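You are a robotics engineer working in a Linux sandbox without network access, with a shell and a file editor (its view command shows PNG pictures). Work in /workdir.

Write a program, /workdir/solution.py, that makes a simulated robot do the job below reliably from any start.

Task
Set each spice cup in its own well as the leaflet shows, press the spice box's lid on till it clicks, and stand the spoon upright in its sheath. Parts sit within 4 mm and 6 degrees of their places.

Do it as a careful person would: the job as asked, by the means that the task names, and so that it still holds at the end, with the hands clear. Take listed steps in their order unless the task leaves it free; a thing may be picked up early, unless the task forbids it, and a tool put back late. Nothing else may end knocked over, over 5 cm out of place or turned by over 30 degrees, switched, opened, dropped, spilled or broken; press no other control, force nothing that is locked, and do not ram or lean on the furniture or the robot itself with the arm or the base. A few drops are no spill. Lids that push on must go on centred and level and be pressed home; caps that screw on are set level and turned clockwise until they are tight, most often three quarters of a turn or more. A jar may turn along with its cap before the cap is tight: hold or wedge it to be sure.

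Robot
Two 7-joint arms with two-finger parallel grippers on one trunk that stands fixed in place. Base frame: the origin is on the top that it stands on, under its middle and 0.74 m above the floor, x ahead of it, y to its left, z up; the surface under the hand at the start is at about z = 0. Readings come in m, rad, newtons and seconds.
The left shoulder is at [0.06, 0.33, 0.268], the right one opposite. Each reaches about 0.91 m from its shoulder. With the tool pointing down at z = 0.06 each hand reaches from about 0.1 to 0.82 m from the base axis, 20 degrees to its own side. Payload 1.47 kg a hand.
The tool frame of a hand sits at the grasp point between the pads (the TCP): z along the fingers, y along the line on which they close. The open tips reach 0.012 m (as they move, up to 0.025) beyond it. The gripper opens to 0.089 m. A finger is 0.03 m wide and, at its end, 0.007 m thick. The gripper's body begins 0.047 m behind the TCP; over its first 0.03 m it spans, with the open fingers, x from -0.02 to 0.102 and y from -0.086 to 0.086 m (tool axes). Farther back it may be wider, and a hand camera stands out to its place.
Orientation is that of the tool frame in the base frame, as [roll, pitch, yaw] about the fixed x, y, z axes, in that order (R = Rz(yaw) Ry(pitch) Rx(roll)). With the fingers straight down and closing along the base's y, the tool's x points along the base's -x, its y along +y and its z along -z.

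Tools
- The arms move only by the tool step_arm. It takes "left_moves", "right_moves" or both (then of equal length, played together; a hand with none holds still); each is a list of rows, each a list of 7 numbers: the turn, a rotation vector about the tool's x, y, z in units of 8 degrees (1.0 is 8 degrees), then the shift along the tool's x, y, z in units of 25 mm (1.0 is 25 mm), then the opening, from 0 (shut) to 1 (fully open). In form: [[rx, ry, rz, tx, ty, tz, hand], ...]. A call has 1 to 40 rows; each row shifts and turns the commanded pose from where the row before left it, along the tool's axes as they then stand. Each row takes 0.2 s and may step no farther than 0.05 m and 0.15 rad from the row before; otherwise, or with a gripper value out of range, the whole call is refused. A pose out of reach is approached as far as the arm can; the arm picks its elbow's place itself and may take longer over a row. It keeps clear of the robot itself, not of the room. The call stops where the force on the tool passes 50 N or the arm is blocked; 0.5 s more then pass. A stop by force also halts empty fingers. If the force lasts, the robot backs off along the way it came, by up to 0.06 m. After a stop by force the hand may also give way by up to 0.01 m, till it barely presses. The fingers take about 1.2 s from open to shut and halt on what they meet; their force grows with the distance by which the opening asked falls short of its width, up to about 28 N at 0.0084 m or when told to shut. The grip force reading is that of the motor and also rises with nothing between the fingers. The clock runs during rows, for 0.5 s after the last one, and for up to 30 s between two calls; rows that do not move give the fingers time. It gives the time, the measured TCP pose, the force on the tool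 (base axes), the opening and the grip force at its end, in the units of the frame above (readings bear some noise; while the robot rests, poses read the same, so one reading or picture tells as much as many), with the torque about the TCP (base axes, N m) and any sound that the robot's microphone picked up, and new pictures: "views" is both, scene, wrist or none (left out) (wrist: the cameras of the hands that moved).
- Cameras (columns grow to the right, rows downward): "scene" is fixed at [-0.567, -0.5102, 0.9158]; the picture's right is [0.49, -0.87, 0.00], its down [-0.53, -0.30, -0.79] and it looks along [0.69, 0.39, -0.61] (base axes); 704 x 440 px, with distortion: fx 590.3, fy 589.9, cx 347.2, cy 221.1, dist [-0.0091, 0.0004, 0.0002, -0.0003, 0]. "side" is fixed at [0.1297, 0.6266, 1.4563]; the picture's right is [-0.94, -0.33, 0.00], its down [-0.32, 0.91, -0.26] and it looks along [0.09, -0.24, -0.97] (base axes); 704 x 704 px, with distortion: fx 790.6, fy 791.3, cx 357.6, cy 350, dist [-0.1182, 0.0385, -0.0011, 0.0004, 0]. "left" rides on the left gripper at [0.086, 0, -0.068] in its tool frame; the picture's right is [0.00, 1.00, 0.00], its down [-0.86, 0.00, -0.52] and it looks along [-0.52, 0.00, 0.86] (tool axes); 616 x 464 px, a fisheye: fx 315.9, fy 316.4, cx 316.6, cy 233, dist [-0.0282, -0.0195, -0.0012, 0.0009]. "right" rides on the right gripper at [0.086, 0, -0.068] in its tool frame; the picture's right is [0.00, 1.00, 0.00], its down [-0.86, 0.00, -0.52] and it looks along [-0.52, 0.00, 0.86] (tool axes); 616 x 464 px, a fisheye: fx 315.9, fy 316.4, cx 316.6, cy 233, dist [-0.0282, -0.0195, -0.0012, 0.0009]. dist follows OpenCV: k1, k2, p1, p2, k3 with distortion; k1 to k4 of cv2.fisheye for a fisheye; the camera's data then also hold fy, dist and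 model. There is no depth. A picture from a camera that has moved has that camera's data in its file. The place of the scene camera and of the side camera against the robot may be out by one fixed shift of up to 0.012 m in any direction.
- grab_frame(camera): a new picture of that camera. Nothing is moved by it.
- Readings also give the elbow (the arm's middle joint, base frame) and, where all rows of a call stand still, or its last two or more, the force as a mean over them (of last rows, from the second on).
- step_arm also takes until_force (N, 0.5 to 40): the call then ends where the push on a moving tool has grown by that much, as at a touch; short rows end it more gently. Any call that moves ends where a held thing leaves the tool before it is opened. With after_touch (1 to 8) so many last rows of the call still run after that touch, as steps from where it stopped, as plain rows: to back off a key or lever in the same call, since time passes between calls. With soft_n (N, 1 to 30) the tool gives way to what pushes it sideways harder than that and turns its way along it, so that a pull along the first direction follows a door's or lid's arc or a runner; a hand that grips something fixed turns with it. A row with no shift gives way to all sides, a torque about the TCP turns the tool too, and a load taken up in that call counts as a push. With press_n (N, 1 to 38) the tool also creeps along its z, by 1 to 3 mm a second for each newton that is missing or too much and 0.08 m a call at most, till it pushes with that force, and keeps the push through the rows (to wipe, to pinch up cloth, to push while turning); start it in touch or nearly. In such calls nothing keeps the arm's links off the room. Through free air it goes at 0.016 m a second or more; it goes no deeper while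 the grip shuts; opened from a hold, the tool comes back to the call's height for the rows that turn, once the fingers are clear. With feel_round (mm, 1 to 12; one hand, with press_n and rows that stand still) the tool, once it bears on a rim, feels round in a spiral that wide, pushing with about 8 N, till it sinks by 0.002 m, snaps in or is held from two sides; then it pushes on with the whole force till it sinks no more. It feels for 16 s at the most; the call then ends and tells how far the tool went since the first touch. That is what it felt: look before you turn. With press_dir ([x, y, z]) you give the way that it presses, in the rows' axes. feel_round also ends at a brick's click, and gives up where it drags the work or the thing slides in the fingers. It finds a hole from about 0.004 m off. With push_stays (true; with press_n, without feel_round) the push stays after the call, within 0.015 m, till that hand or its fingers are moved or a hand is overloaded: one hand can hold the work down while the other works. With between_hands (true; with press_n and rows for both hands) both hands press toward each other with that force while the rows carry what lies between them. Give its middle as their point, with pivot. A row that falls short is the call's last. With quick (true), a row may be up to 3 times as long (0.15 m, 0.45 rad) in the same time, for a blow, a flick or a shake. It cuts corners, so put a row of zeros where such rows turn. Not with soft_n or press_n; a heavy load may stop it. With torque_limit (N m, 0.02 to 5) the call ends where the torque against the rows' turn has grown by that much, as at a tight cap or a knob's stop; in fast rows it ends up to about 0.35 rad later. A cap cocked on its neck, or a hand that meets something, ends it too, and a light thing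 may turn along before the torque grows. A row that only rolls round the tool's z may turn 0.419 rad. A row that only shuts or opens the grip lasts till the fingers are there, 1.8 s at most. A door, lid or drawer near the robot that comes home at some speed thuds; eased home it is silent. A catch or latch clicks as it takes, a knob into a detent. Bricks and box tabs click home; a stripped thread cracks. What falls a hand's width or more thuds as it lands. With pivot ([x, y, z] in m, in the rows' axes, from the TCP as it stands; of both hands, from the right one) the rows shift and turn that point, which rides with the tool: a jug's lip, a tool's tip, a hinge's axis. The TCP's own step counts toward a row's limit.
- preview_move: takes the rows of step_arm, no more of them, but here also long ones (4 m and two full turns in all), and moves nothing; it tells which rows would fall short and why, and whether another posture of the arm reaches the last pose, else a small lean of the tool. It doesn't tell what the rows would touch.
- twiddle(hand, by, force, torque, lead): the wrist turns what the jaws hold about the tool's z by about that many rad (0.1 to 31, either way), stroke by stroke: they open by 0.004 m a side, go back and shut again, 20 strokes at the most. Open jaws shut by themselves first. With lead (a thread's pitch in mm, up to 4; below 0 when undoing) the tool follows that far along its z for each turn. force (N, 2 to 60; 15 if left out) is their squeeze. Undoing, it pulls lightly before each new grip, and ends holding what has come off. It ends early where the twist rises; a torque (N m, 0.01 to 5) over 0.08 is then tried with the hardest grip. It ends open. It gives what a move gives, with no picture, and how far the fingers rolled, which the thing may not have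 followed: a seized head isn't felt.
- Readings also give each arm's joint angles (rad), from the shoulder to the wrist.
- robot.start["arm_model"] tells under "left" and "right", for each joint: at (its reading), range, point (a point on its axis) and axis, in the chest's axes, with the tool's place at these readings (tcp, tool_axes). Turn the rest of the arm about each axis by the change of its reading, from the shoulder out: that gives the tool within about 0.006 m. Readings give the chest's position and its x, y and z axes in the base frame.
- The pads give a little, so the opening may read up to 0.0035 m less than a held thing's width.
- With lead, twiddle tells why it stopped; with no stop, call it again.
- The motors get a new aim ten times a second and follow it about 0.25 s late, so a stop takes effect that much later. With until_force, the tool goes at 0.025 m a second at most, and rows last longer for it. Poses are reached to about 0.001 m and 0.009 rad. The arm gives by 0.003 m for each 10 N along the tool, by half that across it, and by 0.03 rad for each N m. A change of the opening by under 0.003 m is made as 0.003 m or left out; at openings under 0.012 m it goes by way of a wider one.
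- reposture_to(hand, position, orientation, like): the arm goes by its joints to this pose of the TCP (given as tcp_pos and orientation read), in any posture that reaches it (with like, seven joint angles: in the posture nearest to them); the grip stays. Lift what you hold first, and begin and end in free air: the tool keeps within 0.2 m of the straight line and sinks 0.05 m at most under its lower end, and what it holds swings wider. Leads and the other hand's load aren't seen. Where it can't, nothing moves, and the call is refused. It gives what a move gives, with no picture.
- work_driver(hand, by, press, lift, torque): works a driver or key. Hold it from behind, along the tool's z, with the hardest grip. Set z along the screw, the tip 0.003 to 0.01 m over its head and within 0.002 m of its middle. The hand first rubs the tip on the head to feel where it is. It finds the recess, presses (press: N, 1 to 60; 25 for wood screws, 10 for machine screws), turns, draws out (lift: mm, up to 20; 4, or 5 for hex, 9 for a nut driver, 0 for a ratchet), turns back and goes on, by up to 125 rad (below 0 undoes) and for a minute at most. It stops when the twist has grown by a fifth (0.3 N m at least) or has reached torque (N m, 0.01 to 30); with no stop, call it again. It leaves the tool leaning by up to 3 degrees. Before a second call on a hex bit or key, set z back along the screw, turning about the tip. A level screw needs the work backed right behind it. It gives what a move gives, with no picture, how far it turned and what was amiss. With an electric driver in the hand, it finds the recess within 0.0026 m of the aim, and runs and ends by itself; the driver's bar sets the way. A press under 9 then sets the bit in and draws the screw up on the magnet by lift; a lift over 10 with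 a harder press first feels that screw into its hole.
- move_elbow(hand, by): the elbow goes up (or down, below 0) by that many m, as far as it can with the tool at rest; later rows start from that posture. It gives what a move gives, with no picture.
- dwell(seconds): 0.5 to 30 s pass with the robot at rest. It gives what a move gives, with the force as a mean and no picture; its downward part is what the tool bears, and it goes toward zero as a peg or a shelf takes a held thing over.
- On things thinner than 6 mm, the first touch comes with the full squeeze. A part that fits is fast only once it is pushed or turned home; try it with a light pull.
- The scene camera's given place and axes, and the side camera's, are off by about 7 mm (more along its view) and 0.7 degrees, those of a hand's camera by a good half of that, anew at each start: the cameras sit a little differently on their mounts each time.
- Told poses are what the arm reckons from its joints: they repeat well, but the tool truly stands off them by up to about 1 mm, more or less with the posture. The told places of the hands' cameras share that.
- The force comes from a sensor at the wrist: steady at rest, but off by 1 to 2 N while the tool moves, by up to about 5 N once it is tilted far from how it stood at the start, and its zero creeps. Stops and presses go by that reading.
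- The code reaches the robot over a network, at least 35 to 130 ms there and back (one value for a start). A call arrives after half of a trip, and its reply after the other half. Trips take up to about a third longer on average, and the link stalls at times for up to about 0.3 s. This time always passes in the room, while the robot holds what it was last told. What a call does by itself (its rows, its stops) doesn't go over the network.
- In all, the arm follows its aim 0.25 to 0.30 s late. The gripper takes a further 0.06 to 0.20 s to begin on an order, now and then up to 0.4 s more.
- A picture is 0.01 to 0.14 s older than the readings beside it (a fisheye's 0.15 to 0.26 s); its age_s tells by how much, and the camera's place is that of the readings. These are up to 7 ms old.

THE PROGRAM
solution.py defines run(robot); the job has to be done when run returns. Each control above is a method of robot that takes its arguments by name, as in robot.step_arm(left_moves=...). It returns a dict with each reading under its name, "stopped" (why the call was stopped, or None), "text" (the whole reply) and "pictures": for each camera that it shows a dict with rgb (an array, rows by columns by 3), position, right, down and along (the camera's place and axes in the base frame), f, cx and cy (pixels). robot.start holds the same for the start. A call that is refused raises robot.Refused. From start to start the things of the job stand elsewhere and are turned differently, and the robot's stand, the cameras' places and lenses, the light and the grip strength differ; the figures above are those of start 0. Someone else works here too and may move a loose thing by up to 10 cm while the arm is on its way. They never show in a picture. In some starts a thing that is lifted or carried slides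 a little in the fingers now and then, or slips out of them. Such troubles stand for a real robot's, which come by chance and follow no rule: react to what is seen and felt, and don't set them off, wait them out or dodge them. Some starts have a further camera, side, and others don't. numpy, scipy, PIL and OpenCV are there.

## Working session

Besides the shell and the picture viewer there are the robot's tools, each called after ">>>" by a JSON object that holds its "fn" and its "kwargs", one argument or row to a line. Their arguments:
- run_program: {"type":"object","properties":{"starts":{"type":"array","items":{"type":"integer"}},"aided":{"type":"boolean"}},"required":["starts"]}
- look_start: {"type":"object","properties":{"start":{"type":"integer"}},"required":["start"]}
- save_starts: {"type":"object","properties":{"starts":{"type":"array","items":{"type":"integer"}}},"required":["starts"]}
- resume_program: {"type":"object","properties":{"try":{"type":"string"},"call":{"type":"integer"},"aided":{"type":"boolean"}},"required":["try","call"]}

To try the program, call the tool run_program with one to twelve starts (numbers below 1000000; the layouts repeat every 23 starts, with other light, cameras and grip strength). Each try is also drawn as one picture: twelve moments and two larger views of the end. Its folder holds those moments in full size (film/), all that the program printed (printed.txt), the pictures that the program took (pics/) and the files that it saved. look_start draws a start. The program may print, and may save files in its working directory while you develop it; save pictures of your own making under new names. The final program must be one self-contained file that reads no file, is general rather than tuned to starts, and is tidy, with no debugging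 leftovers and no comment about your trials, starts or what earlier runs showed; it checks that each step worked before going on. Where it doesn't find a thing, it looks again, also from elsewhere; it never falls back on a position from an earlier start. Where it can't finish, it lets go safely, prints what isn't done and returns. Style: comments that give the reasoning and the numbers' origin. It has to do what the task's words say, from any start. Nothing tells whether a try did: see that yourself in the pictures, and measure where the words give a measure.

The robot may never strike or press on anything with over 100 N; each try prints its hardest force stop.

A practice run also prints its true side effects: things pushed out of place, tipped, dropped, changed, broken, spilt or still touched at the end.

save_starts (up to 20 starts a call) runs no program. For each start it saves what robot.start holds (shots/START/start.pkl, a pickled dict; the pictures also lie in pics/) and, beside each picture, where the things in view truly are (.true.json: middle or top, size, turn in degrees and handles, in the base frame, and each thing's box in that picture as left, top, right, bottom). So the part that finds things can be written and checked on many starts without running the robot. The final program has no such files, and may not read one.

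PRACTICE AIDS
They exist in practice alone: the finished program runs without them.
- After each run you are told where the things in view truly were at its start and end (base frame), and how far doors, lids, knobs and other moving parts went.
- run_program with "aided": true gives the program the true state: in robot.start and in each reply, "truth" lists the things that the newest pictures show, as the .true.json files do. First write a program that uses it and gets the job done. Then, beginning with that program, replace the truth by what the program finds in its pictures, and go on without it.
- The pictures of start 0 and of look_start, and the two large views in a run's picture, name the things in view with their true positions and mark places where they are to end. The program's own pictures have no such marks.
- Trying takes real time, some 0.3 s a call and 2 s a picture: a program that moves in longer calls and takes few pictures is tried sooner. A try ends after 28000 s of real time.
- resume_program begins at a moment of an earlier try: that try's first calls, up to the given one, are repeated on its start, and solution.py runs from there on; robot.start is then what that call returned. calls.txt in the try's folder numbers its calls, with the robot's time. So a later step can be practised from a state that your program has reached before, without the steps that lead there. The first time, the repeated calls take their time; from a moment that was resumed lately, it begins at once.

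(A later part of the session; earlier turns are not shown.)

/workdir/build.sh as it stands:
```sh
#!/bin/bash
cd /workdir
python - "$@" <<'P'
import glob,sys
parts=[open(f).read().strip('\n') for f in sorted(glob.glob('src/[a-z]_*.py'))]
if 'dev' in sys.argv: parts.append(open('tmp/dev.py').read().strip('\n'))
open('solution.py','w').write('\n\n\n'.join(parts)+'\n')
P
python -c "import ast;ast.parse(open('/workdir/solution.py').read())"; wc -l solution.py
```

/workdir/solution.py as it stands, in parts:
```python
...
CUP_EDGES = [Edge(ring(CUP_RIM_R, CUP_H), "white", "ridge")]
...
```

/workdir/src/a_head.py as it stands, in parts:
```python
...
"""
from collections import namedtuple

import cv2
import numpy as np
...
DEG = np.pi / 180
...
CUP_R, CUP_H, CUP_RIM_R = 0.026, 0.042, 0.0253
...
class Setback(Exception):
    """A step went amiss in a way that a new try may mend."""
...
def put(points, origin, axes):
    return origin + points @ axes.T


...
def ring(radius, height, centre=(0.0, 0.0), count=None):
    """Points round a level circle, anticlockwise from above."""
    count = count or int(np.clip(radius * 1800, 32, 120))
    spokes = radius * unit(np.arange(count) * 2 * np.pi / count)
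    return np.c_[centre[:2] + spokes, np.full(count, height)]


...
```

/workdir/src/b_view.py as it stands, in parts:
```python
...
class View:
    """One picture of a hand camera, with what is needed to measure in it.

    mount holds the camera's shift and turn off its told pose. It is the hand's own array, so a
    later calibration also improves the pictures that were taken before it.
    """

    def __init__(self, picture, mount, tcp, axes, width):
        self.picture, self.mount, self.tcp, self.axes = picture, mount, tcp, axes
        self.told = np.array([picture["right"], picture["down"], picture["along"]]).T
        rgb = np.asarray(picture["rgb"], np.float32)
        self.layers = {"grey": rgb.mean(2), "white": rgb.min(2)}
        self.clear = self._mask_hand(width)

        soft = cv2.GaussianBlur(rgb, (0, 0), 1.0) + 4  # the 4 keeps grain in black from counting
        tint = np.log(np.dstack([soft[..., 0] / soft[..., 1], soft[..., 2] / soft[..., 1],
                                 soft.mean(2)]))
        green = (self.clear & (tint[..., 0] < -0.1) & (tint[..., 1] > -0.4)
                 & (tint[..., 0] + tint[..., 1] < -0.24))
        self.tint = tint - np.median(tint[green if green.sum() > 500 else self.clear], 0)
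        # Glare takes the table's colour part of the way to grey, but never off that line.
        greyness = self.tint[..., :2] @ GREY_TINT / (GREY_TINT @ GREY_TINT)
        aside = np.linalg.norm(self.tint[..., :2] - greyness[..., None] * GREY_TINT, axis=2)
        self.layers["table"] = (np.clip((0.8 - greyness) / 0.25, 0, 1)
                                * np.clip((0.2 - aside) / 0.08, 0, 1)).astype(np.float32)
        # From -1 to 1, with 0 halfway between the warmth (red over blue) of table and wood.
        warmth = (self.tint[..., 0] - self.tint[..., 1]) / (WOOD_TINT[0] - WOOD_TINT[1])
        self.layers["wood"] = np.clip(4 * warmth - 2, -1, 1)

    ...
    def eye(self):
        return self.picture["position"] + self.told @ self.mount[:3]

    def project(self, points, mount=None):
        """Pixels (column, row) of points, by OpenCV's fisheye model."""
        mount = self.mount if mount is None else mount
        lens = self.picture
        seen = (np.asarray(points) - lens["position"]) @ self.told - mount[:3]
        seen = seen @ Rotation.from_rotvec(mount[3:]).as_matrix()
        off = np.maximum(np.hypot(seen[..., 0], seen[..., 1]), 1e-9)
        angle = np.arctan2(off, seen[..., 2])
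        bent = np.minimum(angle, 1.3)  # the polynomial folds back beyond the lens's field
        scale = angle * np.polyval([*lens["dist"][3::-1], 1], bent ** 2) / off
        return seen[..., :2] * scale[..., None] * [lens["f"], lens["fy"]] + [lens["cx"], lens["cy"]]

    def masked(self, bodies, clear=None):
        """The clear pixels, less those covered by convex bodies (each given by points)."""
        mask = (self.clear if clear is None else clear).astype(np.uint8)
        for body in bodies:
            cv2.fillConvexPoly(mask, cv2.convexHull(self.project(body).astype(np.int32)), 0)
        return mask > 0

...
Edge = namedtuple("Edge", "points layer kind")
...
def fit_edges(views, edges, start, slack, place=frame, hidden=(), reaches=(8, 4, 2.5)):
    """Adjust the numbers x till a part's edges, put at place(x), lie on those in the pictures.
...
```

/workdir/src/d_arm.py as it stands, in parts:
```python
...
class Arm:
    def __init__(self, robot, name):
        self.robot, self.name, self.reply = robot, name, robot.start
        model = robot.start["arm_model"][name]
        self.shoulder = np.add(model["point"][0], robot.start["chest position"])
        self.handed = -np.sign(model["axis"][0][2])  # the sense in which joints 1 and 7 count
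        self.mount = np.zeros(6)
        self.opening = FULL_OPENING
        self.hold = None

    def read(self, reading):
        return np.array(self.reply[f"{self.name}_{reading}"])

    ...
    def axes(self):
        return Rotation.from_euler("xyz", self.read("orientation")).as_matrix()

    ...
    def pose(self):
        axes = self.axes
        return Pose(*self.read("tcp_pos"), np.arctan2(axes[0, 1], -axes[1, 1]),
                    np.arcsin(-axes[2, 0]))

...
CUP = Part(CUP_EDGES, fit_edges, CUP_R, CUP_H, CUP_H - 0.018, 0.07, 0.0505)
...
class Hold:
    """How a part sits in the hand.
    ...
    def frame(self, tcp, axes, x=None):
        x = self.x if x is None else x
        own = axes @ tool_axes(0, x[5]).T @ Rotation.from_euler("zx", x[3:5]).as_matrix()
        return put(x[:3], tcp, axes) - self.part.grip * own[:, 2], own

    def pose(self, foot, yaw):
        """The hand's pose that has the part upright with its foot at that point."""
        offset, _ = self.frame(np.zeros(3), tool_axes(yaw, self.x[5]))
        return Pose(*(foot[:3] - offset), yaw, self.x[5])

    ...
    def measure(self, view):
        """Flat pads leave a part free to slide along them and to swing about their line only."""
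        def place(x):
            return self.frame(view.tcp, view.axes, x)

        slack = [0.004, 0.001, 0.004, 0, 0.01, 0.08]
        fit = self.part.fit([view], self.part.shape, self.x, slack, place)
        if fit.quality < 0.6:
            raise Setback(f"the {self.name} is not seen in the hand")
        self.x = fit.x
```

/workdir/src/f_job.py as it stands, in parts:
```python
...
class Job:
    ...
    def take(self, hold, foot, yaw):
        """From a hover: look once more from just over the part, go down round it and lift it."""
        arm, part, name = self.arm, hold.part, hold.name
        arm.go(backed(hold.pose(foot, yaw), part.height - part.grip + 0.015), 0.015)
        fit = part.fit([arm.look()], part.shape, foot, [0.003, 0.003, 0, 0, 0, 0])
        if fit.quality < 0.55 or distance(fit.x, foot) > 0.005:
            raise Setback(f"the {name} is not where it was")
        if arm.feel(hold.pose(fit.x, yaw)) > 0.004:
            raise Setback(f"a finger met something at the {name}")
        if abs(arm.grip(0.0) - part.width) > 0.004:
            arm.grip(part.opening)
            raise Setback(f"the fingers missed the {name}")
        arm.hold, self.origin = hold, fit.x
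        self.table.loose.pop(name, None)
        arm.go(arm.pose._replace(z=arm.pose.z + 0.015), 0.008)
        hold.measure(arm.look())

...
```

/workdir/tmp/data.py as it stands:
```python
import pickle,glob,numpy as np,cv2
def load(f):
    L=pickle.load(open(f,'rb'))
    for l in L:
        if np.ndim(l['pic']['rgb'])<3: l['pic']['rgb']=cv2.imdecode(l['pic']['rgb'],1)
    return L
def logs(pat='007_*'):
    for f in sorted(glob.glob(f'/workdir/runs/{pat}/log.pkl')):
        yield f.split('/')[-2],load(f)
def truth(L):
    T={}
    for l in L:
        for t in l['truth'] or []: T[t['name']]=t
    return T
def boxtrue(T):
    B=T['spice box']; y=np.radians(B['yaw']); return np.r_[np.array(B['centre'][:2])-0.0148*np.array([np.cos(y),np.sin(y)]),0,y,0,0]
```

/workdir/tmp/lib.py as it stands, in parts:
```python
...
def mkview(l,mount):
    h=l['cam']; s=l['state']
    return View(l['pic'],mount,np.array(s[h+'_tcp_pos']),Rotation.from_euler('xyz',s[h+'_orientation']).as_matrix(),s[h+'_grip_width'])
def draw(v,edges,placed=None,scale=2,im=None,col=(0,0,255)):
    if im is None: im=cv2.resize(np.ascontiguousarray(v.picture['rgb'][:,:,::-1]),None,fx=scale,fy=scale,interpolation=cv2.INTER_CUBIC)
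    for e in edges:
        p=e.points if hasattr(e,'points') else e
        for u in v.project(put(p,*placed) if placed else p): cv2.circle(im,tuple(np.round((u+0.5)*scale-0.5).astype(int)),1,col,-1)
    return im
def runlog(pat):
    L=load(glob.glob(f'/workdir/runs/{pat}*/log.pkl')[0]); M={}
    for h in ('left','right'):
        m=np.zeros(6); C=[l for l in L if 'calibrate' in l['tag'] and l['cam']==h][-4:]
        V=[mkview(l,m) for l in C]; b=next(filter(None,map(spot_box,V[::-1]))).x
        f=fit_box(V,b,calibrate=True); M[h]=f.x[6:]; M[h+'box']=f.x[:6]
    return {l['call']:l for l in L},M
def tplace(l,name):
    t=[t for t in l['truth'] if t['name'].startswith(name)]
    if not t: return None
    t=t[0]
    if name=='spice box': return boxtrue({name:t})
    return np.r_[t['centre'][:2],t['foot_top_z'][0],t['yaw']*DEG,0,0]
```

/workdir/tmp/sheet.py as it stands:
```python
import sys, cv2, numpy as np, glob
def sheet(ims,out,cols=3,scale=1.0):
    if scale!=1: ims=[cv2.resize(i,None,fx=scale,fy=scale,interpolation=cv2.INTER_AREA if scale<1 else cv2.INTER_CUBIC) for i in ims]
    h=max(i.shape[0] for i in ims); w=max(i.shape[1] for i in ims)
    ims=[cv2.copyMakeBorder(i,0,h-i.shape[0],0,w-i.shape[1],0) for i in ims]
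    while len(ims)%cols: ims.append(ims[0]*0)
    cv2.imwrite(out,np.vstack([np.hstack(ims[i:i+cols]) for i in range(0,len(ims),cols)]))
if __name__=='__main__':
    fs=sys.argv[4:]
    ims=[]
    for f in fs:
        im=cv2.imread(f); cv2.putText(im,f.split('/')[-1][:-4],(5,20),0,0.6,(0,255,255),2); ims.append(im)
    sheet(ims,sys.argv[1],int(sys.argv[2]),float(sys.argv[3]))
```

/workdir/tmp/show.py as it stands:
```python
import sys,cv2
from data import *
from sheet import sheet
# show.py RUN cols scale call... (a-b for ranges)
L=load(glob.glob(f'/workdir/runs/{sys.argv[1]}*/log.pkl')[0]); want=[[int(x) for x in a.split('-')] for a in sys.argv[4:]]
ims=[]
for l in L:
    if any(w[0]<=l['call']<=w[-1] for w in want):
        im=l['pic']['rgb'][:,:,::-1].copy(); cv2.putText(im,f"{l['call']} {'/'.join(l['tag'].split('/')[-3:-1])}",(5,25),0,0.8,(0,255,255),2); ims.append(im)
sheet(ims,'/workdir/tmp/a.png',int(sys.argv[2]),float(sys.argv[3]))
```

```bash
cd /workdir
python - <<'E'
s=open('src/b_view.py').read()
s=s.replace('''    mount holds the camera's shift and turn off its told pose. It is the hand's own array, so a
    later calibration also improves the pictures that were taken before it.
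''','''    The camera's pose comes from that of the TCP and from mount, its place and rotation vector in
    the tool's axes. mount is the hand's own array, so a calibration also improves older pictures.
''')
s=s.replace('''        self.told = np.array([picture["right"], picture["down"], picture["along"]]).T
''','')
s=s.replace('''        return self.picture["position"] + self.told @ self.mount[:3]
''','''        return put(self.mount[:3], self.tcp, self.axes)
''')
s=s.replace('''(np.asarray(points) - lens["position"]) @ self.told - mount[:3]''','''(points - self.tcp) @ self.axes - mount[:3]''')
s=s.replace('''    def masked(self''','''    def unmasked(self):
        """The same picture for measuring a held part, which may come right up to the fingers."""
        view = copy(self)
        view.clear = np.ones_like(self.clear)
        return view

    def masked(self''')
open('src/b_view.py','w').write(s)
s=open('src/a_head.py').read()
s=s.replace("from collections import namedtuple\n","from collections import namedtuple\nfrom copy import copy\n")
open('src/a_head.py','w').write(s)
s=open('src/d_arm.py').read()
s=s.replace('''        self.mount = np.zeros(6)
''','''        told = robot.start["pictures"][name]
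        camera = np.array([told["right"], told["down"], told["along"]]).T
        self.mount = np.r_[(told["position"] - self.read("tcp_pos")) @ self.axes,
                           Rotation.from_matrix(self.axes.T @ camera).as_rotvec()]
''')
s=s.replace("self.part.fit([view], self","self.part.fit([view.unmasked()], self")
open('src/d_arm.py','w').write(s)
s=open('tmp/lib.py').read()
s=s.replace("m=np.zeros(6); C=[l for l in L if 'calibrate' in l['tag'] and l['cam']==h][-4:]","C=[l for l in L if ('calibrate' in l['tag'] or l['tag']=='box') and l['cam']==h][-4:]; m=told(C[0])")
s=s.replace("{l['call']:l for l in L}","{l.get('call',i):l for i,l in enumerate(L)}")
s+='''
def told(l):
    h=l['cam']; s=l['state']; A=Rotation.from_euler('xyz',s[h+'_orientation']).as_matrix(); p=l['pic']
    return np.r_[(p['position']-s[h+'_tcp_pos'])@A, Rotation.from_matrix(A.T@np.array([p['right'],p['down'],p['along']]).T).as_rotvec()]
'''
open('tmp/lib.py','w').write(s)
E
cd tmp; cat > t13.py <<'E'
from lib import *
L,M=runlog('009'); print(M['left'],M['leftbox'])
opts={'ridge':CUP_EDGES,'out':[Edge(ring(.026,CUP_H),'white','step')],'both':[Edge(ring(.026,CUP_H),'white','step'),Edge(ring(.0246,CUP_H),'white','rise')],
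 'both2':[Edge(ring(.0259,CUP_H),'white','fall'),Edge(ring(.0245,CUP_H),'white','rise')]}
R={k:[] for k in opts}
for c,l in L.items():
    if l['cam']!='left' or not 90<c<300 or l['state']['left_grip_width']>.053: continue
    v=mkview(l,M['left']).unmasked(); s=f"{c}"
    for k,E in opts.items():
        h=Hold('a',CUP)
        f=fit_edges([v],E,h.x,[0.004, 0.001, 0.004, 0, 0.01, 0.08],lambda x:h.frame(v.tcp,v.axes,x),reaches=(6,3,2)); h.x=f.x
        foot=(h.frame(v.tcp,v.axes)[0]-v.tcp)@v.axes*1e3; R[k].append(np.r_[foot,f.x[5]/DEG,f.quality,c])
for k in R:
    A=np.array(R[k])
    for m in (A[:,5]<183,A[:,5]>183): print(k,A[m].mean(0)[:5].round(2),A[m].std(0)[:5].round(2))
E
python t13.py
```

```text
[ 0.0838  0.0009 -0.0694 -0.4238 -0.4222  1.5416] [0.404  0.1001 0.     2.4604 0.     0.    ]
ridge [-3.51  0.45 48.45 -2.54  0.82] [0.67 0.1  0.34 0.73 0.03]
ridge [-2.96  0.21 49.33 -0.54  0.9 ] [0.57 0.24 0.37 0.84 0.07]
out [-4.26  0.42 48.89 -2.87  0.81] [0.48 0.14 0.25 0.28 0.04]
out [-1.96  0.28 50.24  1.78  0.81] [0.69 0.08 0.48 1.14 0.02]
both [-3.87  0.34 48.7  -2.58  0.78] [0.4  0.13 0.23 0.26 0.04]
both [-2.09  0.34 49.09 -0.15  0.73] [0.11 0.07 0.3  0.29 0.03]
both2 [-3.57  0.36 48.39 -2.63  0.79] [0.37 0.14 0.23 0.27 0.05]
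both2 [-2.45  0.36 48.79 -0.86  0.68] [0.99 0.12 0.34 1.08 0.05]
```

```bash
cd /workdir/tmp; cat > t14.py <<'E'
from lib import *
L,M=runlog('009'); print(told(L[93]),told(L[237]))
ims=[]
for c in (89,93,98,190,194,197,237):
    l=L[c]; v=mkview(l,M['left']).unmasked(); n='salt' if c<183 else 'chilli'
    t=[t for t in l['truth'] if t['name'].startswith(n)][0]; p=tplace(l,n)
    print(c,t['tilt'],t['foot_top_z'],((p[:3]-v.tcp)@v.axes*1e3).round(1))
    u=v.project(p[:3]+[0,0,.042]).astype(int)*3
    v.picture=dict(v.picture,rgb=(255*(v.picture['rgb']/255.)**.6).astype(np.uint8))
    im=draw(v,[CUP_EDGES[0].points],frame(p),3)
    ims.append(im[u[1]-190:u[1]+170,u[0]-260:u[0]+260])
sheet(ims[:6],'a.png',3,.8)
E
python t14.py
```

```text
[ 0.0857  0.0008 -0.0678 -0.4252 -0.428   1.5283] [ 0.0856 -0.0004 -0.068  -0.4234 -0.426   1.5289]
89 0 [0.0, 0.042] [ 1.1 -0.8 79.3]
93 0 [0.015, 0.057] [ 0.3 -0.3 47.2]
98 1 [0.029, 0.071] [ 0.3 -0.1 46.6]
190 0 [0.0, 0.042] [ 0.7 -2.6 79.1]
194 0 [0.015, 0.057] [-0.8 -0.1 47.1]
197 1 [0.06, 0.103] [-1.   0.3 48. ]
237 1 [0.061, 0.104] [-0.6 -0.  47.5]
```

View /workdir/tmp/a.png

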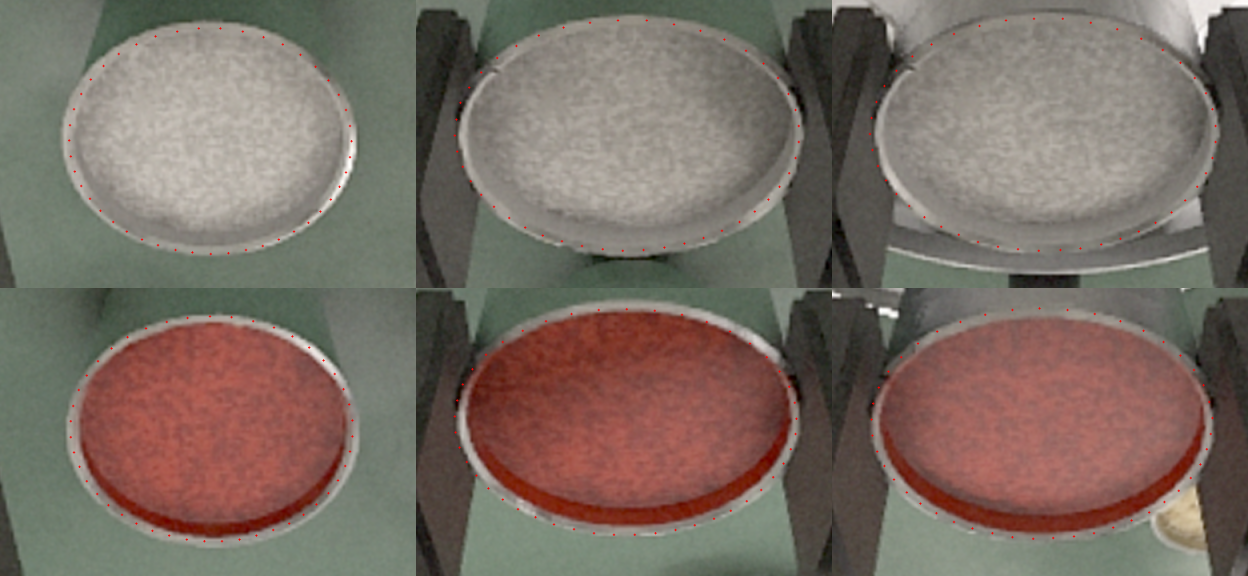

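```bash
cd /workdir && ./build.sh dev
```

```text
1186 solution.py
```

>>> {"fn": "run_program", "kwargs": {
  "starts": [0,24],
  "aided": true
}}

```text
start 0: the program ran to its end; ended at 281 s after 178 calls; force stops 0; side effects: none; picture: runs/010_start0/film.png
truly, at the start (base frame, m): spice box middle [0.392, 0.109, 0.02], turned 142.0 degrees; salt cup middle [0.242, 0.343, 0.021], turned -137.0 degrees; turmeric cup middle [0.089, -0.164, 0.021], turned 105.0 degrees; chilli cup middle [0.12, 0.004, 0.021], turned 160.0 degrees; cardamom cup middle [0.532, 0.589, 0.021], turned -73.0 degrees; mustard seed cup middle [0.045, 0.154, 0.021], turned -125.0 degrees; coriander cup middle [0.25, 0.012, 0.021], turned -38.0 degrees; cumin cup middle [0.167, 0.301, 0.021], turned 143.0 degrees; spice spoon middle [0.474, 0.497, 0.055], turned -118.0 degrees; spice box lid middle [0.598, 0.287, 0.027], turned -136.0 degrees; spoon stand middle [0.474, 0.497, 0.014], turned -118.0 degrees; leaflet middle [0.593, -0.042, 0.133], turned -135.0 degrees
truly, at the end (base frame, m): spice box middle [0.392, 0.109, 0.02], turned 142.0 degrees; salt cup middle [0.412, 0.279, 0.021], turned 161.0 degrees; turmeric cup middle [0.089, -0.164, 0.021], turned 105.0 degrees; chilli cup middle [0.12, 0.004, 0.021], turned 160.0 degrees; cardamom cup middle [0.532, 0.589, 0.021], turned -73.0 degrees; mustard seed cup middle [0.045, 0.154, 0.021], turned -125.0 degrees; coriander cup middle [0.25, 0.012, 0.021], turned -38.0 degrees; cumin cup middle [0.167, 0.301, 0.021], turned 143.0 degrees; spice spoon middle [0.474, 0.497, 0.055], turned -118.0 degrees; spice box lid middle [0.598, 0.287, 0.027], turned -136.0 degrees; spoon stand middle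 [0.474, 0.497, 0.014], turned -118.0 degrees; second socket switch middle [0.316, -0.458, 0.407], turned to -7.0 degrees (shut -7.0, open 7.0); leaflet middle [0.593, -0.042, 0.133], turned -135.0 degrees
truly, parts that move: second socket switch turns from -7 (shut) to 7 (open) degrees: -7 at the start, -7 to -7 on the way, -7 at the end
cpu 14 [82] Setback: the salt did not go down into its well.; [109] Setback: the salt did not go down into its well.; [136] Setback: the salt did not go down into its well.; [162] Setback: the salt did not go down into its well.; [177] Setback: the salt is not where it was.; [178] Not done: crash

start 24: the program ran to its end; ended at 284 s after 177 calls; force stops 0; side effects: none; picture: runs/010_start24/film.png
truly, at the start (base frame, m): spice box middle [0.381, 0.142, 0.02], turned -150.0 degrees; salt cup middle [0.72, 0.487, 0.021], turned 152.0 degrees; turmeric cup middle [0.158, 0.044, 0.021], turned -5.0 degrees; chilli cup middle [0.244, 0.322, 0.021], turned -137.0 degrees; cardamom cup middle [0.42, 0.373, 0.021], turned 173.0 degrees; mustard seed cup middle [0.145, 0.16, 0.021], turned 138.0 degrees; coriander cup middle [0.11, -0.194, 0.021], turned 172.0 degrees; cumin cup middle [0.206, 0.238, 0.021], turned -25.0 degrees; spice spoon middle [0.51, 0.496, 0.055], turned -98.0 degrees; spice box lid middle [0.598, 0.3, 0.027], turned -135.0 degrees; spoon stand middle [0.51, 0.496, 0.014], turned -98.0 degrees; leaflet middle [0.593, -0.042, 0.133], turned -135.0 degrees
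truly, at the end (base frame, m): spice box middle [0.381, 0.142, 0.02], turned -150.0 degrees; salt cup middle [0.313, -0.008, 0.021], turned 78.0 degrees; turmeric cup middle [0.158, 0.044, 0.021], turned -5.0 degrees; chilli cup middle [0.244, 0.322, 0.021], turned -137.0 degrees; cardamom cup middle [0.42, 0.373, 0.021], turned 173.0 degrees; mustard seed cup middle [0.145, 0.16, 0.021], turned 138.0 degrees; coriander cup middle [0.11, -0.194, 0.021], turned 172.0 degrees; cumin cup middle [0.206, 0.238, 0.021], turned -25.0 degrees; spice spoon middle [0.51, 0.496, 0.055], turned -98.0 degrees; spice box lid middle [0.598, 0.3, 0.027], turned -135.0 degrees; leaflet middle [0.593, -0.042, 0.133], turned -135.0 degrees; spoon stand middle [0.51, 0.496, 0.014], turned -98.0 degrees
cpu 14 [60] Setback: the salt did not go down into its well.; [87] Setback: the salt did not go down into its well.; [115] Setback: the salt did not go down into its well.; [142] Setback: the salt did not go down into its well.; [168] Setback: the salt did not go down into its well.; [177] Not done: crash
```

```bash
cd /workdir/tmp; cat > t15.py <<'E'
from lib import *
opts={'ridge':CUP_EDGES,'out':[Edge(ring(.026,CUP_H),'white','fall')],'both':[Edge(ring(.026,CUP_H),'white','step'),Edge(ring(.0246,CUP_H),'white','rise')]}
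for run in ('010_start0','010_start24'):
  L,M=runlog(run); print(run,((M['left']-told(L[max(L)]))*1e3).round(1),((M['leftbox']-tplace(L[max(L)],'spice box'))*1e3).round(1))
  n=0
  for c,l in L.items():
    if l['cam']!='left' or l['state']['left_grip_width']>.053: continue
    n+=1
    if n>9: break
    v=mkview(l,M['left']).unmasked(); p=tplace(l,'salt'); t=[t for t in l['truth'] if t['name'].startswith('salt')][0]
    s=f"{c} {l['tag'].split('/')[-2][:5]} true {((p[:3]-v.tcp)@v.axes*1e3).round(1)} tilt {t['tilt']} lean {np.arcsin(-v.axes[2,0])/DEG:.1f}"
    for k,E in opts.items():
        h=Hold('a',CUP,np.arcsin(-v.axes[2,0]))
        f=fit_edges([v],E,h.x,[0.004, 0.001, 0.004, 0, 0.01, 0.08],lambda x:h.frame(v.tcp,v.axes,x),reaches=(8,4,2.5)); h.x=f.x
        foot=(h.frame(v.tcp,v.axes)[0]-v.tcp)@v.axes*1e3; s+=f" |{k} {foot.round(1)} {f.x[5]/DEG:.1f} q{f.quality:.2f}"
    print(s)
E
python t15.py; grep -n 'lower/feel' ../runs/010_start24/out.txt | head -3 | cut -c1-330
```

```text
010_start0 [-1.3 -1.2 -1.4 -3.7  6.7 -0.9] [ 0.4  0.3  0.  -3.8  0.   0. ]
55 take true [ 5.2  0.2 45.7] tilt 0 lean 10.3 |ridge [ 3.5 -0.  47.1] 10.8 q0.82 |out [ 2.3  0.  47.6] 10.1 q0.87 |both [ 2.4 -0.  47.6] 10.1 q0.59
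58 set_a true [ 4.7 -0.2 46.3] tilt 1 lean 10.6 |ridge [ 2.8 -0.4 47.2] 10.1 q0.73 |out [ 2.2 -0.1 47.6] 9.9 q0.78 |both [ 2.5 -0.  47.5] 10.2 q0.58
74 take true [-0.7 -0.6 46.3] tilt 0 lean -0.1 |ridge [-3.4 -0.2 47.9] -1.9 q0.84 |out [-4.4 -0.2 48.4] -3.0 q0.83 |both [-4.1 -0.3 48.3] -2.7 q0.82
77 aim true [-1.1 -0.3 47.3] tilt 2 lean -2.1 |ridge [-3.3  0.  48. ] -1.6 q0.96 |out [-4.5  0.1 48.5] -2.9 q0.80 |both [-4.   0.  48.3] -2.5 q0.78
79 aim true [-0.7  0.1 47.4] tilt 2 lean -1.7 |ridge [-3.   0.  48.1] -1.3 q0.82 |out [-3.7 -0.1 48.4] -1.4 q0.80 |both [-3.8 -0.1 48.4] -2.2 q0.77
85 set_a true [-0.9  0.6 46.7] tilt 1 lean -1.2 |ridge [-4.4 -0.4 48.3] -3.1 q0.84 |out [-4.6 -0.2 48.5] -3.1 q0.83 |both [-4.3 -0.2 48.3] -2.9 q0.78
101 take true [-0.7  0.3 47.3] tilt 0 lean -0.0 |ridge [-5.9 -0.1 49.1] -3.5 q0.82 |out [-6.4 -0.2 49.5] -3.5 q0.78 |both [-5.7 -0.3 49.2] -3.1 q0.73
104 aim true [-2.5 -0.6 48.7] tilt 3 lean -3.5 |ridge [-4.9  0.1 49. ] -2.0 q0.91 |out [-6.3  0.1 49.5] -3.2 q0.76 |both [-5.6  0.1 49.2] -2.7 q0.74
106 aim true [-2.  -0.3 48. ] tilt 2 lean -1.7 |ridge [-4.4 -0.1 49.1] -1.4 q0.82 |out [-6.   0.1 49.7] -2.9 q0.76 |both [-5.3  0.1 49.4] -2.4 q0.74
010_start24 [-2.4 -0.8  8.  -6.5  4.4 -6.8] [  -0.4   -0.5    0.  6283.9    0.     0. ]
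52 take true [-0.6  0.2 46.4] tilt 0 lean -0.1 |ridge [-4.2 -0.  48.1] -2.8 q0.80 |out [-0.2 -0.1 48.1] 1.0 q0.65 |both [-4.6  0.1 48.4] -2.7 q0.70
55 aim true [-1.1 -0.3 48.4] tilt 2 lean -2.3 |ridge [-2.9  0.1 47.8] -0.6 q0.89 |out [-4.6  0.1 48.4] -2.6 q0.80 |both [-4.4  0.1 48.4] -2.4 q0.69
57 aim true [-1.3  0.  47.2] tilt 1 lean -1.1 |ridge [-5.4  0.2 48. ] -3.7 q0.62 |out [-5.5  0.1 48.5] -3.3 q0.74 |both [-6.1  0.2 48.5] -4.8 q0.59
63 set_a true [-2.1  0.1 49.1] tilt 4 lean -3.8 |ridge [-3.2  0.2 47.9] -1.0 q0.82 |out [-4.3  0.4 48.2] -2.9 q0.83 |both [-4.3  0.3 48.3] -2.2 q0.63
58:[59]    seat_cup/lower/feel l t=115.9 p=[0.394, 0.1487, 0.063] w=0.0517 F=[-0.1, 0.4, -0.3] J=[0.1, -0.0, 0.4, 2.6, 0.0, 0.5, -0.0] stopped in row 7 (left hand): the force on the tool changed by as much as was asked; the commanded pose now lies on the row's line, as far along as the tool got 
65:[65]    set_aside/lower/feel l t=125.4 p=[0.3115, -0.0117, 0.0467] w=0.0513 F=[0.5, -0.2, 0.4] J=[0.3, 0.2, 0.6, 2.4, -0.2, 0.5, 0.2] stopped in row 7 (left hand): the force on the tool changed by as much as was asked; the commanded pose now lies on the row's line, as far along as the tool got 
85:[86]    seat_cup/lower/feel r t=158.3 p=[0.3949, 0.1513, 0.0615] w=0.0505 F=[-0.9, -1.1, -0.3] J=[0.8, 0.6, 0.2, 1.8, -0.1, 0.8, 0.1] stopped in row 7 (right hand): the force on the tool changed by as much as was asked; the commanded pose now lies on the row's line, as far along as the tool got 
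```

```bash
cd /workdir/tmp; cat > t16.py <<'E'
from lib import *
ims=[]
for run,cs,n in (('009',(190,194,197),'chilli'),('010_start0',(70,74,77),'salt')):
  L,M=runlog(run)
  for c in cs:
    if c not in L: c=min(L,key=lambda k:abs(k-c))
    l=L[c]; v=mkview(l,M['left']).unmasked(); p=tplace(l,n); p[3]=np.arctan2(v.axes[0,1],-v.axes[1,1])
    p[2]=np.mean([t for t in l['truth'] if t['name'].startswith(n)][0]['foot_top_z'])-.021
    f=fit_edges([v],CUP_EDGES,p,[.003,.003,0,0,0,0]); p=f.x
    a=np.linspace(0,2*np.pi,720)+p[3]; r=np.linspace(.028,.022,120)
    P=np.dstack([p[0]+r[:,None]*np.cos(a),p[1]+r[:,None]*np.sin(a),np.full((120,720),p[2]+.042)])
    u=v.project(P).astype(np.float32); im=cv2.remap(np.ascontiguousarray(v.picture['rgb'][:,:,::-1]),u[...,0],u[...,1],cv2.INTER_CUBIC)
    im=(255*(im/max(im.max(),1))**.8).astype(np.uint8)
    for rr in (.026,.025,.024): im[int((.028-rr)/.006*119),::8]=(0,255,255)
    cv2.putText(im,str(c),(2,14),0,.5,(0,255,255),1); ims.append(im)
sheet([ims[i] for i in (0,3,1,4,2,5)],'a.png',2,1)
E
python t16.py
```

```text
(no output)
```

View /workdir/tmp/a.png

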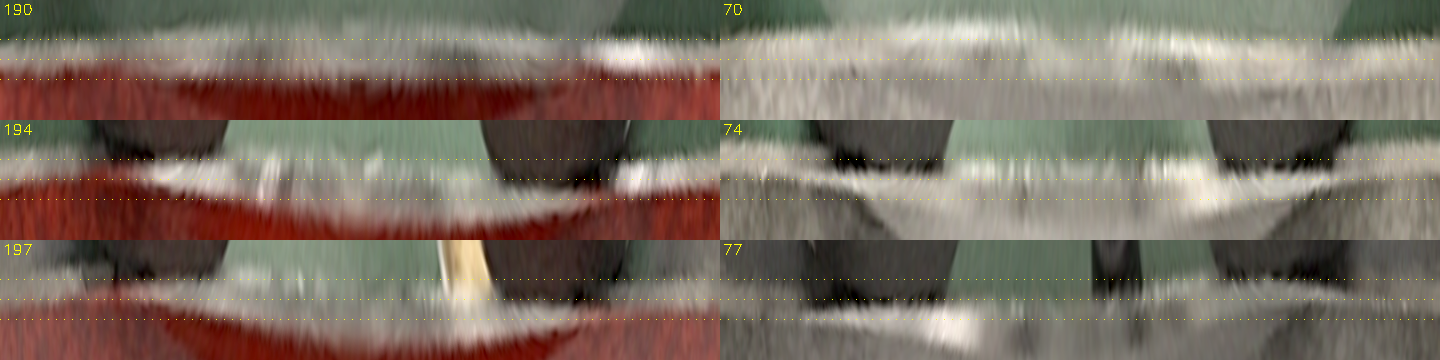

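```bash
cd /workdir
python - <<'E'
s=open('src/d_arm.py').read()
s=s.replace('''        if fit.quality < 0.6:
            raise Setback(f"the {self.name} is not seen in the hand")
        self.x = fit.x
''','''        print("hold", self.name, (self.x * 1e3).round(1), (fit.x * 1e3).round(1), round(fit.quality, 2))
        if fit.quality < 0.5:
            raise Setback(f"the {self.name} is not seen in the hand")
        if self.part is not CUP:
            self.x = fit.x

    def close_on(self, foot, tcp, axes):
        """The part stands upright at foot as the fingers shut, which centres it between them."""
        self.x[:3] = (foot[:3] + [0, 0, self.part.grip] - tcp) @ axes * [1, 0, 1]
        self.x[5] = np.arcsin(-axes[2, 0])
''')
open('src/d_arm.py','w').write(s)
s=open('src/f_job.py').read()
s=s.replace('''        arm.hold, self.origin = hold, fit.x
''','''        hold.close_on(fit.x, arm.read("tcp_pos"), arm.axes)
        arm.hold = hold
''')
open('src/f_job.py','w').write(s)
E
./build.sh dev
```

```text
1194 solution.py
```

>>> {"fn": "run_program", "kwargs": {
  "starts": [0,24,25],
  "aided": true
}}

```text
start 0: the program ran to its end; ended at 330 s after 209 calls; force stops 0; side effects: none; picture: runs/011_start0/film.png
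truly, at the start (base frame, m): spice box middle [0.392, 0.109, 0.02], turned 142.0 degrees; salt cup middle [0.242, 0.343, 0.021], turned -137.0 degrees; turmeric cup middle [0.089, -0.164, 0.021], turned 105.0 degrees; chilli cup middle [0.12, 0.004, 0.021], turned 160.0 degrees; cardamom cup middle [0.532, 0.589, 0.021], turned -73.0 degrees; mustard seed cup middle [0.045, 0.154, 0.021], turned -125.0 degrees; coriander cup middle [0.25, 0.012, 0.021], turned -38.0 degrees; cumin cup middle [0.167, 0.301, 0.021], turned 143.0 degrees; spice spoon middle [0.474, 0.497, 0.055], turned -118.0 degrees; spice box lid middle [0.598, 0.287, 0.027], turned -136.0 degrees; spoon stand middle [0.474, 0.497, 0.014], turned -118.0 degrees; leaflet middle [0.593, -0.042, 0.133], turned -135.0 degrees
truly, at the end (base frame, m): spice box middle [0.392, 0.109, 0.02], turned 142.0 degrees; salt cup middle [0.404, 0.1, 0.025], turned 173.0 degrees; turmeric cup middle [0.354, 0.14, 0.025], turned -176.0 degrees; chilli cup middle [0.344, 0.077, 0.025], turned -140.0 degrees; cardamom cup middle [0.532, 0.589, 0.021], turned -73.0 degrees; mustard seed cup middle [0.049, 0.078, 0.021], turned -124.0 degrees; coriander cup middle [0.25, 0.012, 0.021], turned -38.0 degrees; cumin cup middle [0.167, 0.301, 0.021], turned 143.0 degrees; spice spoon middle [0.474, 0.497, 0.055], turned -118.0 degrees; spice box lid middle [0.598, 0.287, 0.027], turned -136.0 degrees; second socket switch middle [0.316, -0.458, 0.407], turned to -7.0 degrees (shut -7.0, open 7.0); leaflet middle [0.593, -0.042, 0.133], turned -135.0 degrees
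truly, parts that move: second socket switch turns from -7 (shut) to 7 (open) degrees: -7 at the start, -7 to -7 on the way, -7 at the end
cpu 16 [180] Setback: the mustard seed is not where it was.; [187] Setback: the mustard seed is not where it was.; [194] Setback: the mustard seed is not where it was.; [201] Setback: the mustard seed is not where it was.; [208] Setback: the mustard seed is not where it was.; [209] Not done: crash

start 24: the program ran to its end; ended at 518 s after 346 calls; force stops 0; side effects: none; picture: runs/011_start24/film.png
truly, at the start (base frame, m): spice box middle [0.381, 0.142, 0.02], turned -150.0 degrees; salt cup middle [0.72, 0.487, 0.021], turned 152.0 degrees; turmeric cup middle [0.158, 0.044, 0.021], turned -5.0 degrees; chilli cup middle [0.244, 0.322, 0.021], turned -137.0 degrees; cardamom cup middle [0.42, 0.373, 0.021], turned 173.0 degrees; mustard seed cup middle [0.145, 0.16, 0.021], turned 138.0 degrees; coriander cup middle [0.11, -0.194, 0.021], turned 172.0 degrees; cumin cup middle [0.206, 0.238, 0.021], turned -25.0 degrees; spice spoon middle [0.51, 0.496, 0.055], turned -98.0 degrees; spice box lid middle [0.598, 0.3, 0.027], turned -135.0 degrees; spoon stand middle [0.51, 0.496, 0.014], turned -98.0 degrees; leaflet middle [0.593, -0.042, 0.133], turned -135.0 degrees
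truly, at the end (base frame, m): spice box middle [0.381, 0.142, 0.02], turned -150.0 degrees; salt cup middle [0.393, 0.149, 0.025], turned 105.0 degrees; turmeric cup middle [0.337, 0.116, 0.025], turned 84.0 degrees; chilli cup middle [0.394, 0.086, 0.025], turned 151.0 degrees; cardamom cup middle [0.331, -0.02, 0.021], turned -18.0 degrees; mustard seed cup middle [0.448, 0.18, 0.025], turned -138.0 degrees; coriander cup middle [0.11, -0.194, 0.021], turned 172.0 degrees; cumin cup middle [0.206, 0.238, 0.021], turned -25.0 degrees; spice spoon middle [0.51, 0.496, 0.055], turned -98.0 degrees; spice box lid middle [0.598, 0.3, 0.027], turned -135.0 degrees; leaflet middle [0.593, -0.042, 0.133], turned -135.0 degrees; spoon stand middle [0.51, 0.496, 0.014], turned -98.0 degrees
cpu 19 [139] Setback: the left arm was stopped: stopped in row 3 (left hand): the held thing left the t; [173] Setback: the mustard seed is not where it was.; [232] Setback: the left arm was stopped: stopped in row 3 (left hand): the held thing left the t; [257] Setback: the cardamom did not go down into its well.; [284] Setback: the cardamom did not go down into its well.; [311] Setback: the cardamom did not go down into its well.

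start 25: the program ran to its end; ended at 471 s after 279 calls; force stops 0; side effects: none; picture: runs/011_start25/film.png
truly, at the start (base frame, m): spice box middle [0.336, 0.124, 0.02], turned -135.0 degrees; salt cup middle [0.284, 0.368, 0.021], turned -55.0 degrees; turmeric cup middle [0.129, -0.135, 0.021], turned 45.0 degrees; chilli cup middle [0.2, 0.276, 0.021], turned -43.0 degrees; cardamom cup middle [0.638, 0.519, 0.021], turned -67.0 degrees; mustard seed cup middle [0.497, 0.07, 0.021], turned 87.0 degrees; coriander cup middle [0.23, -0.105, 0.021], turned 104.0 degrees; cumin cup middle [0.114, 0.105, 0.021], turned 101.0 degrees; spice spoon middle [0.479, 0.428, 0.055], turned -170.0 degrees; spice box lid middle [0.576, 0.253, 0.027], turned -136.0 degrees; spoon stand middle [0.479, 0.428, 0.014], turned -170.0 degrees; leaflet middle [0.558, -0.077, 0.133], turned -135.0 degrees
truly, at the end (base frame, m): spice box middle [0.336, 0.124, 0.02], turned -135.0 degrees; salt cup middle [0.347, 0.135, 0.025], turned -99.0 degrees; turmeric cup middle [0.301, 0.089, 0.025], turned 7.0 degrees; chilli cup middle [0.363, 0.072, 0.025], turned -87.0 degrees; cardamom cup middle [0.408, 0.118, 0.025], turned 153.0 degrees; mustard seed cup middle [0.393, 0.18, 0.025], turned -13.0 degrees; coriander cup middle [0.21, 0.25, 0.021], turned 150.0 degrees; cumin cup middle [0.284, 0.151, 0.025], turned 151.0 degrees; spice spoon middle [0.479, 0.428, 0.055], turned -170.0 degrees; spice box lid middle [0.576, 0.253, 0.027], turned -136.0 degrees; spoon stand middle [0.479, 0.428, 0.014], turned -170.0 degrees
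cpu 18 [194] Setback: the cardamom did not go down into its well.; [271] Setback: the coriander did not go down into its well.; [279] Not done: crash;    ~~~~~~~^^^^^^^^^^^^^^^^^^^^^^^^^^^^^^^^^^^^^^^^^^^^^^^^^^^^^
  File "solution.py", line 539, in go
    raise Setback(f"the {self.name} arm fell short")
<run_path>.Setback: the right arm fell short
```

```bash
cd /workdir/tmp; cat > inhand.py <<'E'
import sys,re
from data import *
from scipy.spatial.transform import Rotation
np.set_printoptions(precision=1,suppress=True,linewidth=200)
for f in sorted(glob.glob(f'/workdir/runs/{sys.argv[1]}*/log.pkl')):
    L=pickle.load(open(f,'rb')); print(f.split('/')[-2]); s=''
    for l in L:
        h=l['cam']; st=l['state']; tcp=np.array(st[h+'_tcp_pos']); A=Rotation.from_euler('xyz',st[h+'_orientation']).as_matrix()
        if st[h+'_gripper_force']<10 or not l['truth']: continue
        c=[t for t in l['truth'] if t['name'].endswith(('cup','lid','spoon'))]
        if not c: continue
        t=min(c,key=lambda t:np.linalg.norm(t['centre']-tcp))
        if l['tag'].split('/')[-2]=='take': print(s); s=t['name'][:9].ljust(9)
        s+=f" {l['call']}:{(t['centre']-tcp)@A*1e3} t{t['tilt']}/{np.degrees(np.arcsin(-A[2,0])):.0f}"
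    print(s)
E
python inhand.py 011_start24; cd ..; grep -B3 -A1 'held thing' runs/011_start24/out.txt | cut -c1-260 | head -24
```

```text
011_start24

salt cup  52:[ 0.5  0.1 25. ] t0/0 55:[ 0.1 -0.4 25.7] t0/0 57:[ 0.4  0.1 25.2] t1/0
chilli cu 74:[ 0.3 -0.5 25.1] t0/10 77:[-0.4  0.2 25. ] t0/10
chilli cu 93:[-0.  -0.3 25.1] t0/0 96:[ 0.5  0.4 25.1] t0/0 98:[ 0.3 -0.3 25.7] t0/0
turmeric  116:[-0.4  0.2 25.4] t1/-0 119:[-0.1 -0.2 24.9] t0/-0 121:[-0.4  0.7 25.9] t1/-0
mustard s 138:[ 0.3 -0.  24.8] t0/10
mustard s 158:[-0.  -0.1 25. ] t0/5 161:[ 0.   0.  25.6] t1/5
mustard s 189:[ 0.7  0.2 25.3] t0/5 192:[ 0.  1. 26.] t0/5
mustard s 208:[-0.6  0.3 24.8] t0/0 211:[-0.5 -0.1 24.4] t0/-0 213:[-0.2 -0.3 24.6] t1/0
cardamom  231:[-0.   0.5 26.2] t0/-0
cardamom  249:[-0.7  0.1 25.9] t0/-0 252:[-1.4  0.2 26.5] t0/0 254:[-1.3  0.2 26.5] t0/-0 260:[-0.6 -0.2 26.6] t0/-0
cardamom  276:[-0.1  0.4 26. ] t0/-0 279:[-0.8 -0.1 26.2] t0/-0 281:[-0.  -0.1 26.2] t0/-0 287:[-0.4 -0.4 26.3] t0/-0
cardamom  303:[-0.9  0.1 25.5] t0/0 306:[-0.8 -1.  25.3] t1/-0 308:[-1.5 -0.4 25.1] t0/-0 314:[-1.  -0.6 25.5] t0/-0
cardamom  330:[-1.2  0.2 25.4] t1/-0 333:[-0.6 -0.  25.3] t0/-0 335:[-0.7 -0.3 25.8] t0/-0 341:[-0.1 -0.1 25.1] t0/-0
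[137]    seat_cup/take/go l t=228.5 p=[0.1466, 0.1566, 0.0605] w=0.0509 F=[0.2, 0.0, -0.8] J=[1.1, -0.5, -0.0, 3.0, -0.0, 0.8, 0.0]  
[138]    seat_cup/take/look l t=229.3 p=[0.1467, 0.1563, 0.0605] w=0.0509 F=[0.2, 0.0, -0.8] J=[1.1, -0.5, -0.0, 3.0, -0.0, 0.8, 0.0]  
[138] hold mustard seed [ 1.00e-01 -0.00e+00  2.18e+01  0.00e+00  0.00e+00  1.76e+02] [ -1.7   0.   23.7   0.    6.4 159.3] 0.82
[139]    seat_cup/set_aside/carry/go l t=230.8 p=[0.1466, 0.1563, 0.1043] w=0.03 F=[-0.2, 0.1, -0.1] J=[1.1, -0.7, -0.0, 3.0, -0.0, 1.0, 0.0] stopped in row 3 (left hand): the held thing left the tool; the commanded pose is now the measured one 
[139] Setback: the left arm was stopped: stopped in row 3 (left hand): the held thing left the tool; the commanded pose is now the measured one.
[140]    grip l t=232.8 p=[0.1467, 0.1561, 0.1043] w=0.0889 F=[0.1, -0.1, 0.0] J=[1.1, -0.7, -0.0, 3.0, -0.0, 1.0, 0.0]  
--
[230]    seat_cup/take/go l t=345.0 p=[0.4197, 0.3735, 0.0623] w=0.0517 F=[0.3, 0.2, -0.8] J=[-0.1, -0.0, -0.0, 2.6, 0.0, 0.5, 0.0]  
[231]    seat_cup/take/look l t=345.8 p=[0.4199, 0.3735, 0.0622] w=0.0517 F=[0.3, 0.0, -0.7] J=[-0.1, -0.0, -0.0, 2.6, 0.0, 0.5, 0.0]  
[231] hold cardamom [ 0.5  0.  23.5  0.   0.   2. ] [-1.9  0.  25.4  0.  -6.8 -3.4] 0.89
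[232]    seat_cup/carry/go l t=347.4 p=[0.4202, 0.3738, 0.1059] w=0.0262 F=[0.0, 0.2, 0.6] J=[-0.1, -0.2, -0.0, 2.6, 0.0, 0.7, 0.0] stopped in row 3 (left hand): the held thing left the tool; the commanded pose is now the measured one 
[232] Setback: the left arm was stopped: stopped in row 3 (left hand): the held thing left the tool; the commanded pose is now the measured one.
[233]    grip l t=349.4 p=[0.4201, 0.3737, 0.1056] w=0.0889 F=[0.0, -0.1, 0.3] J=[-0.1, -0.2, -0.0, 2.6, 0.0, 0.7, 0.0]  
```

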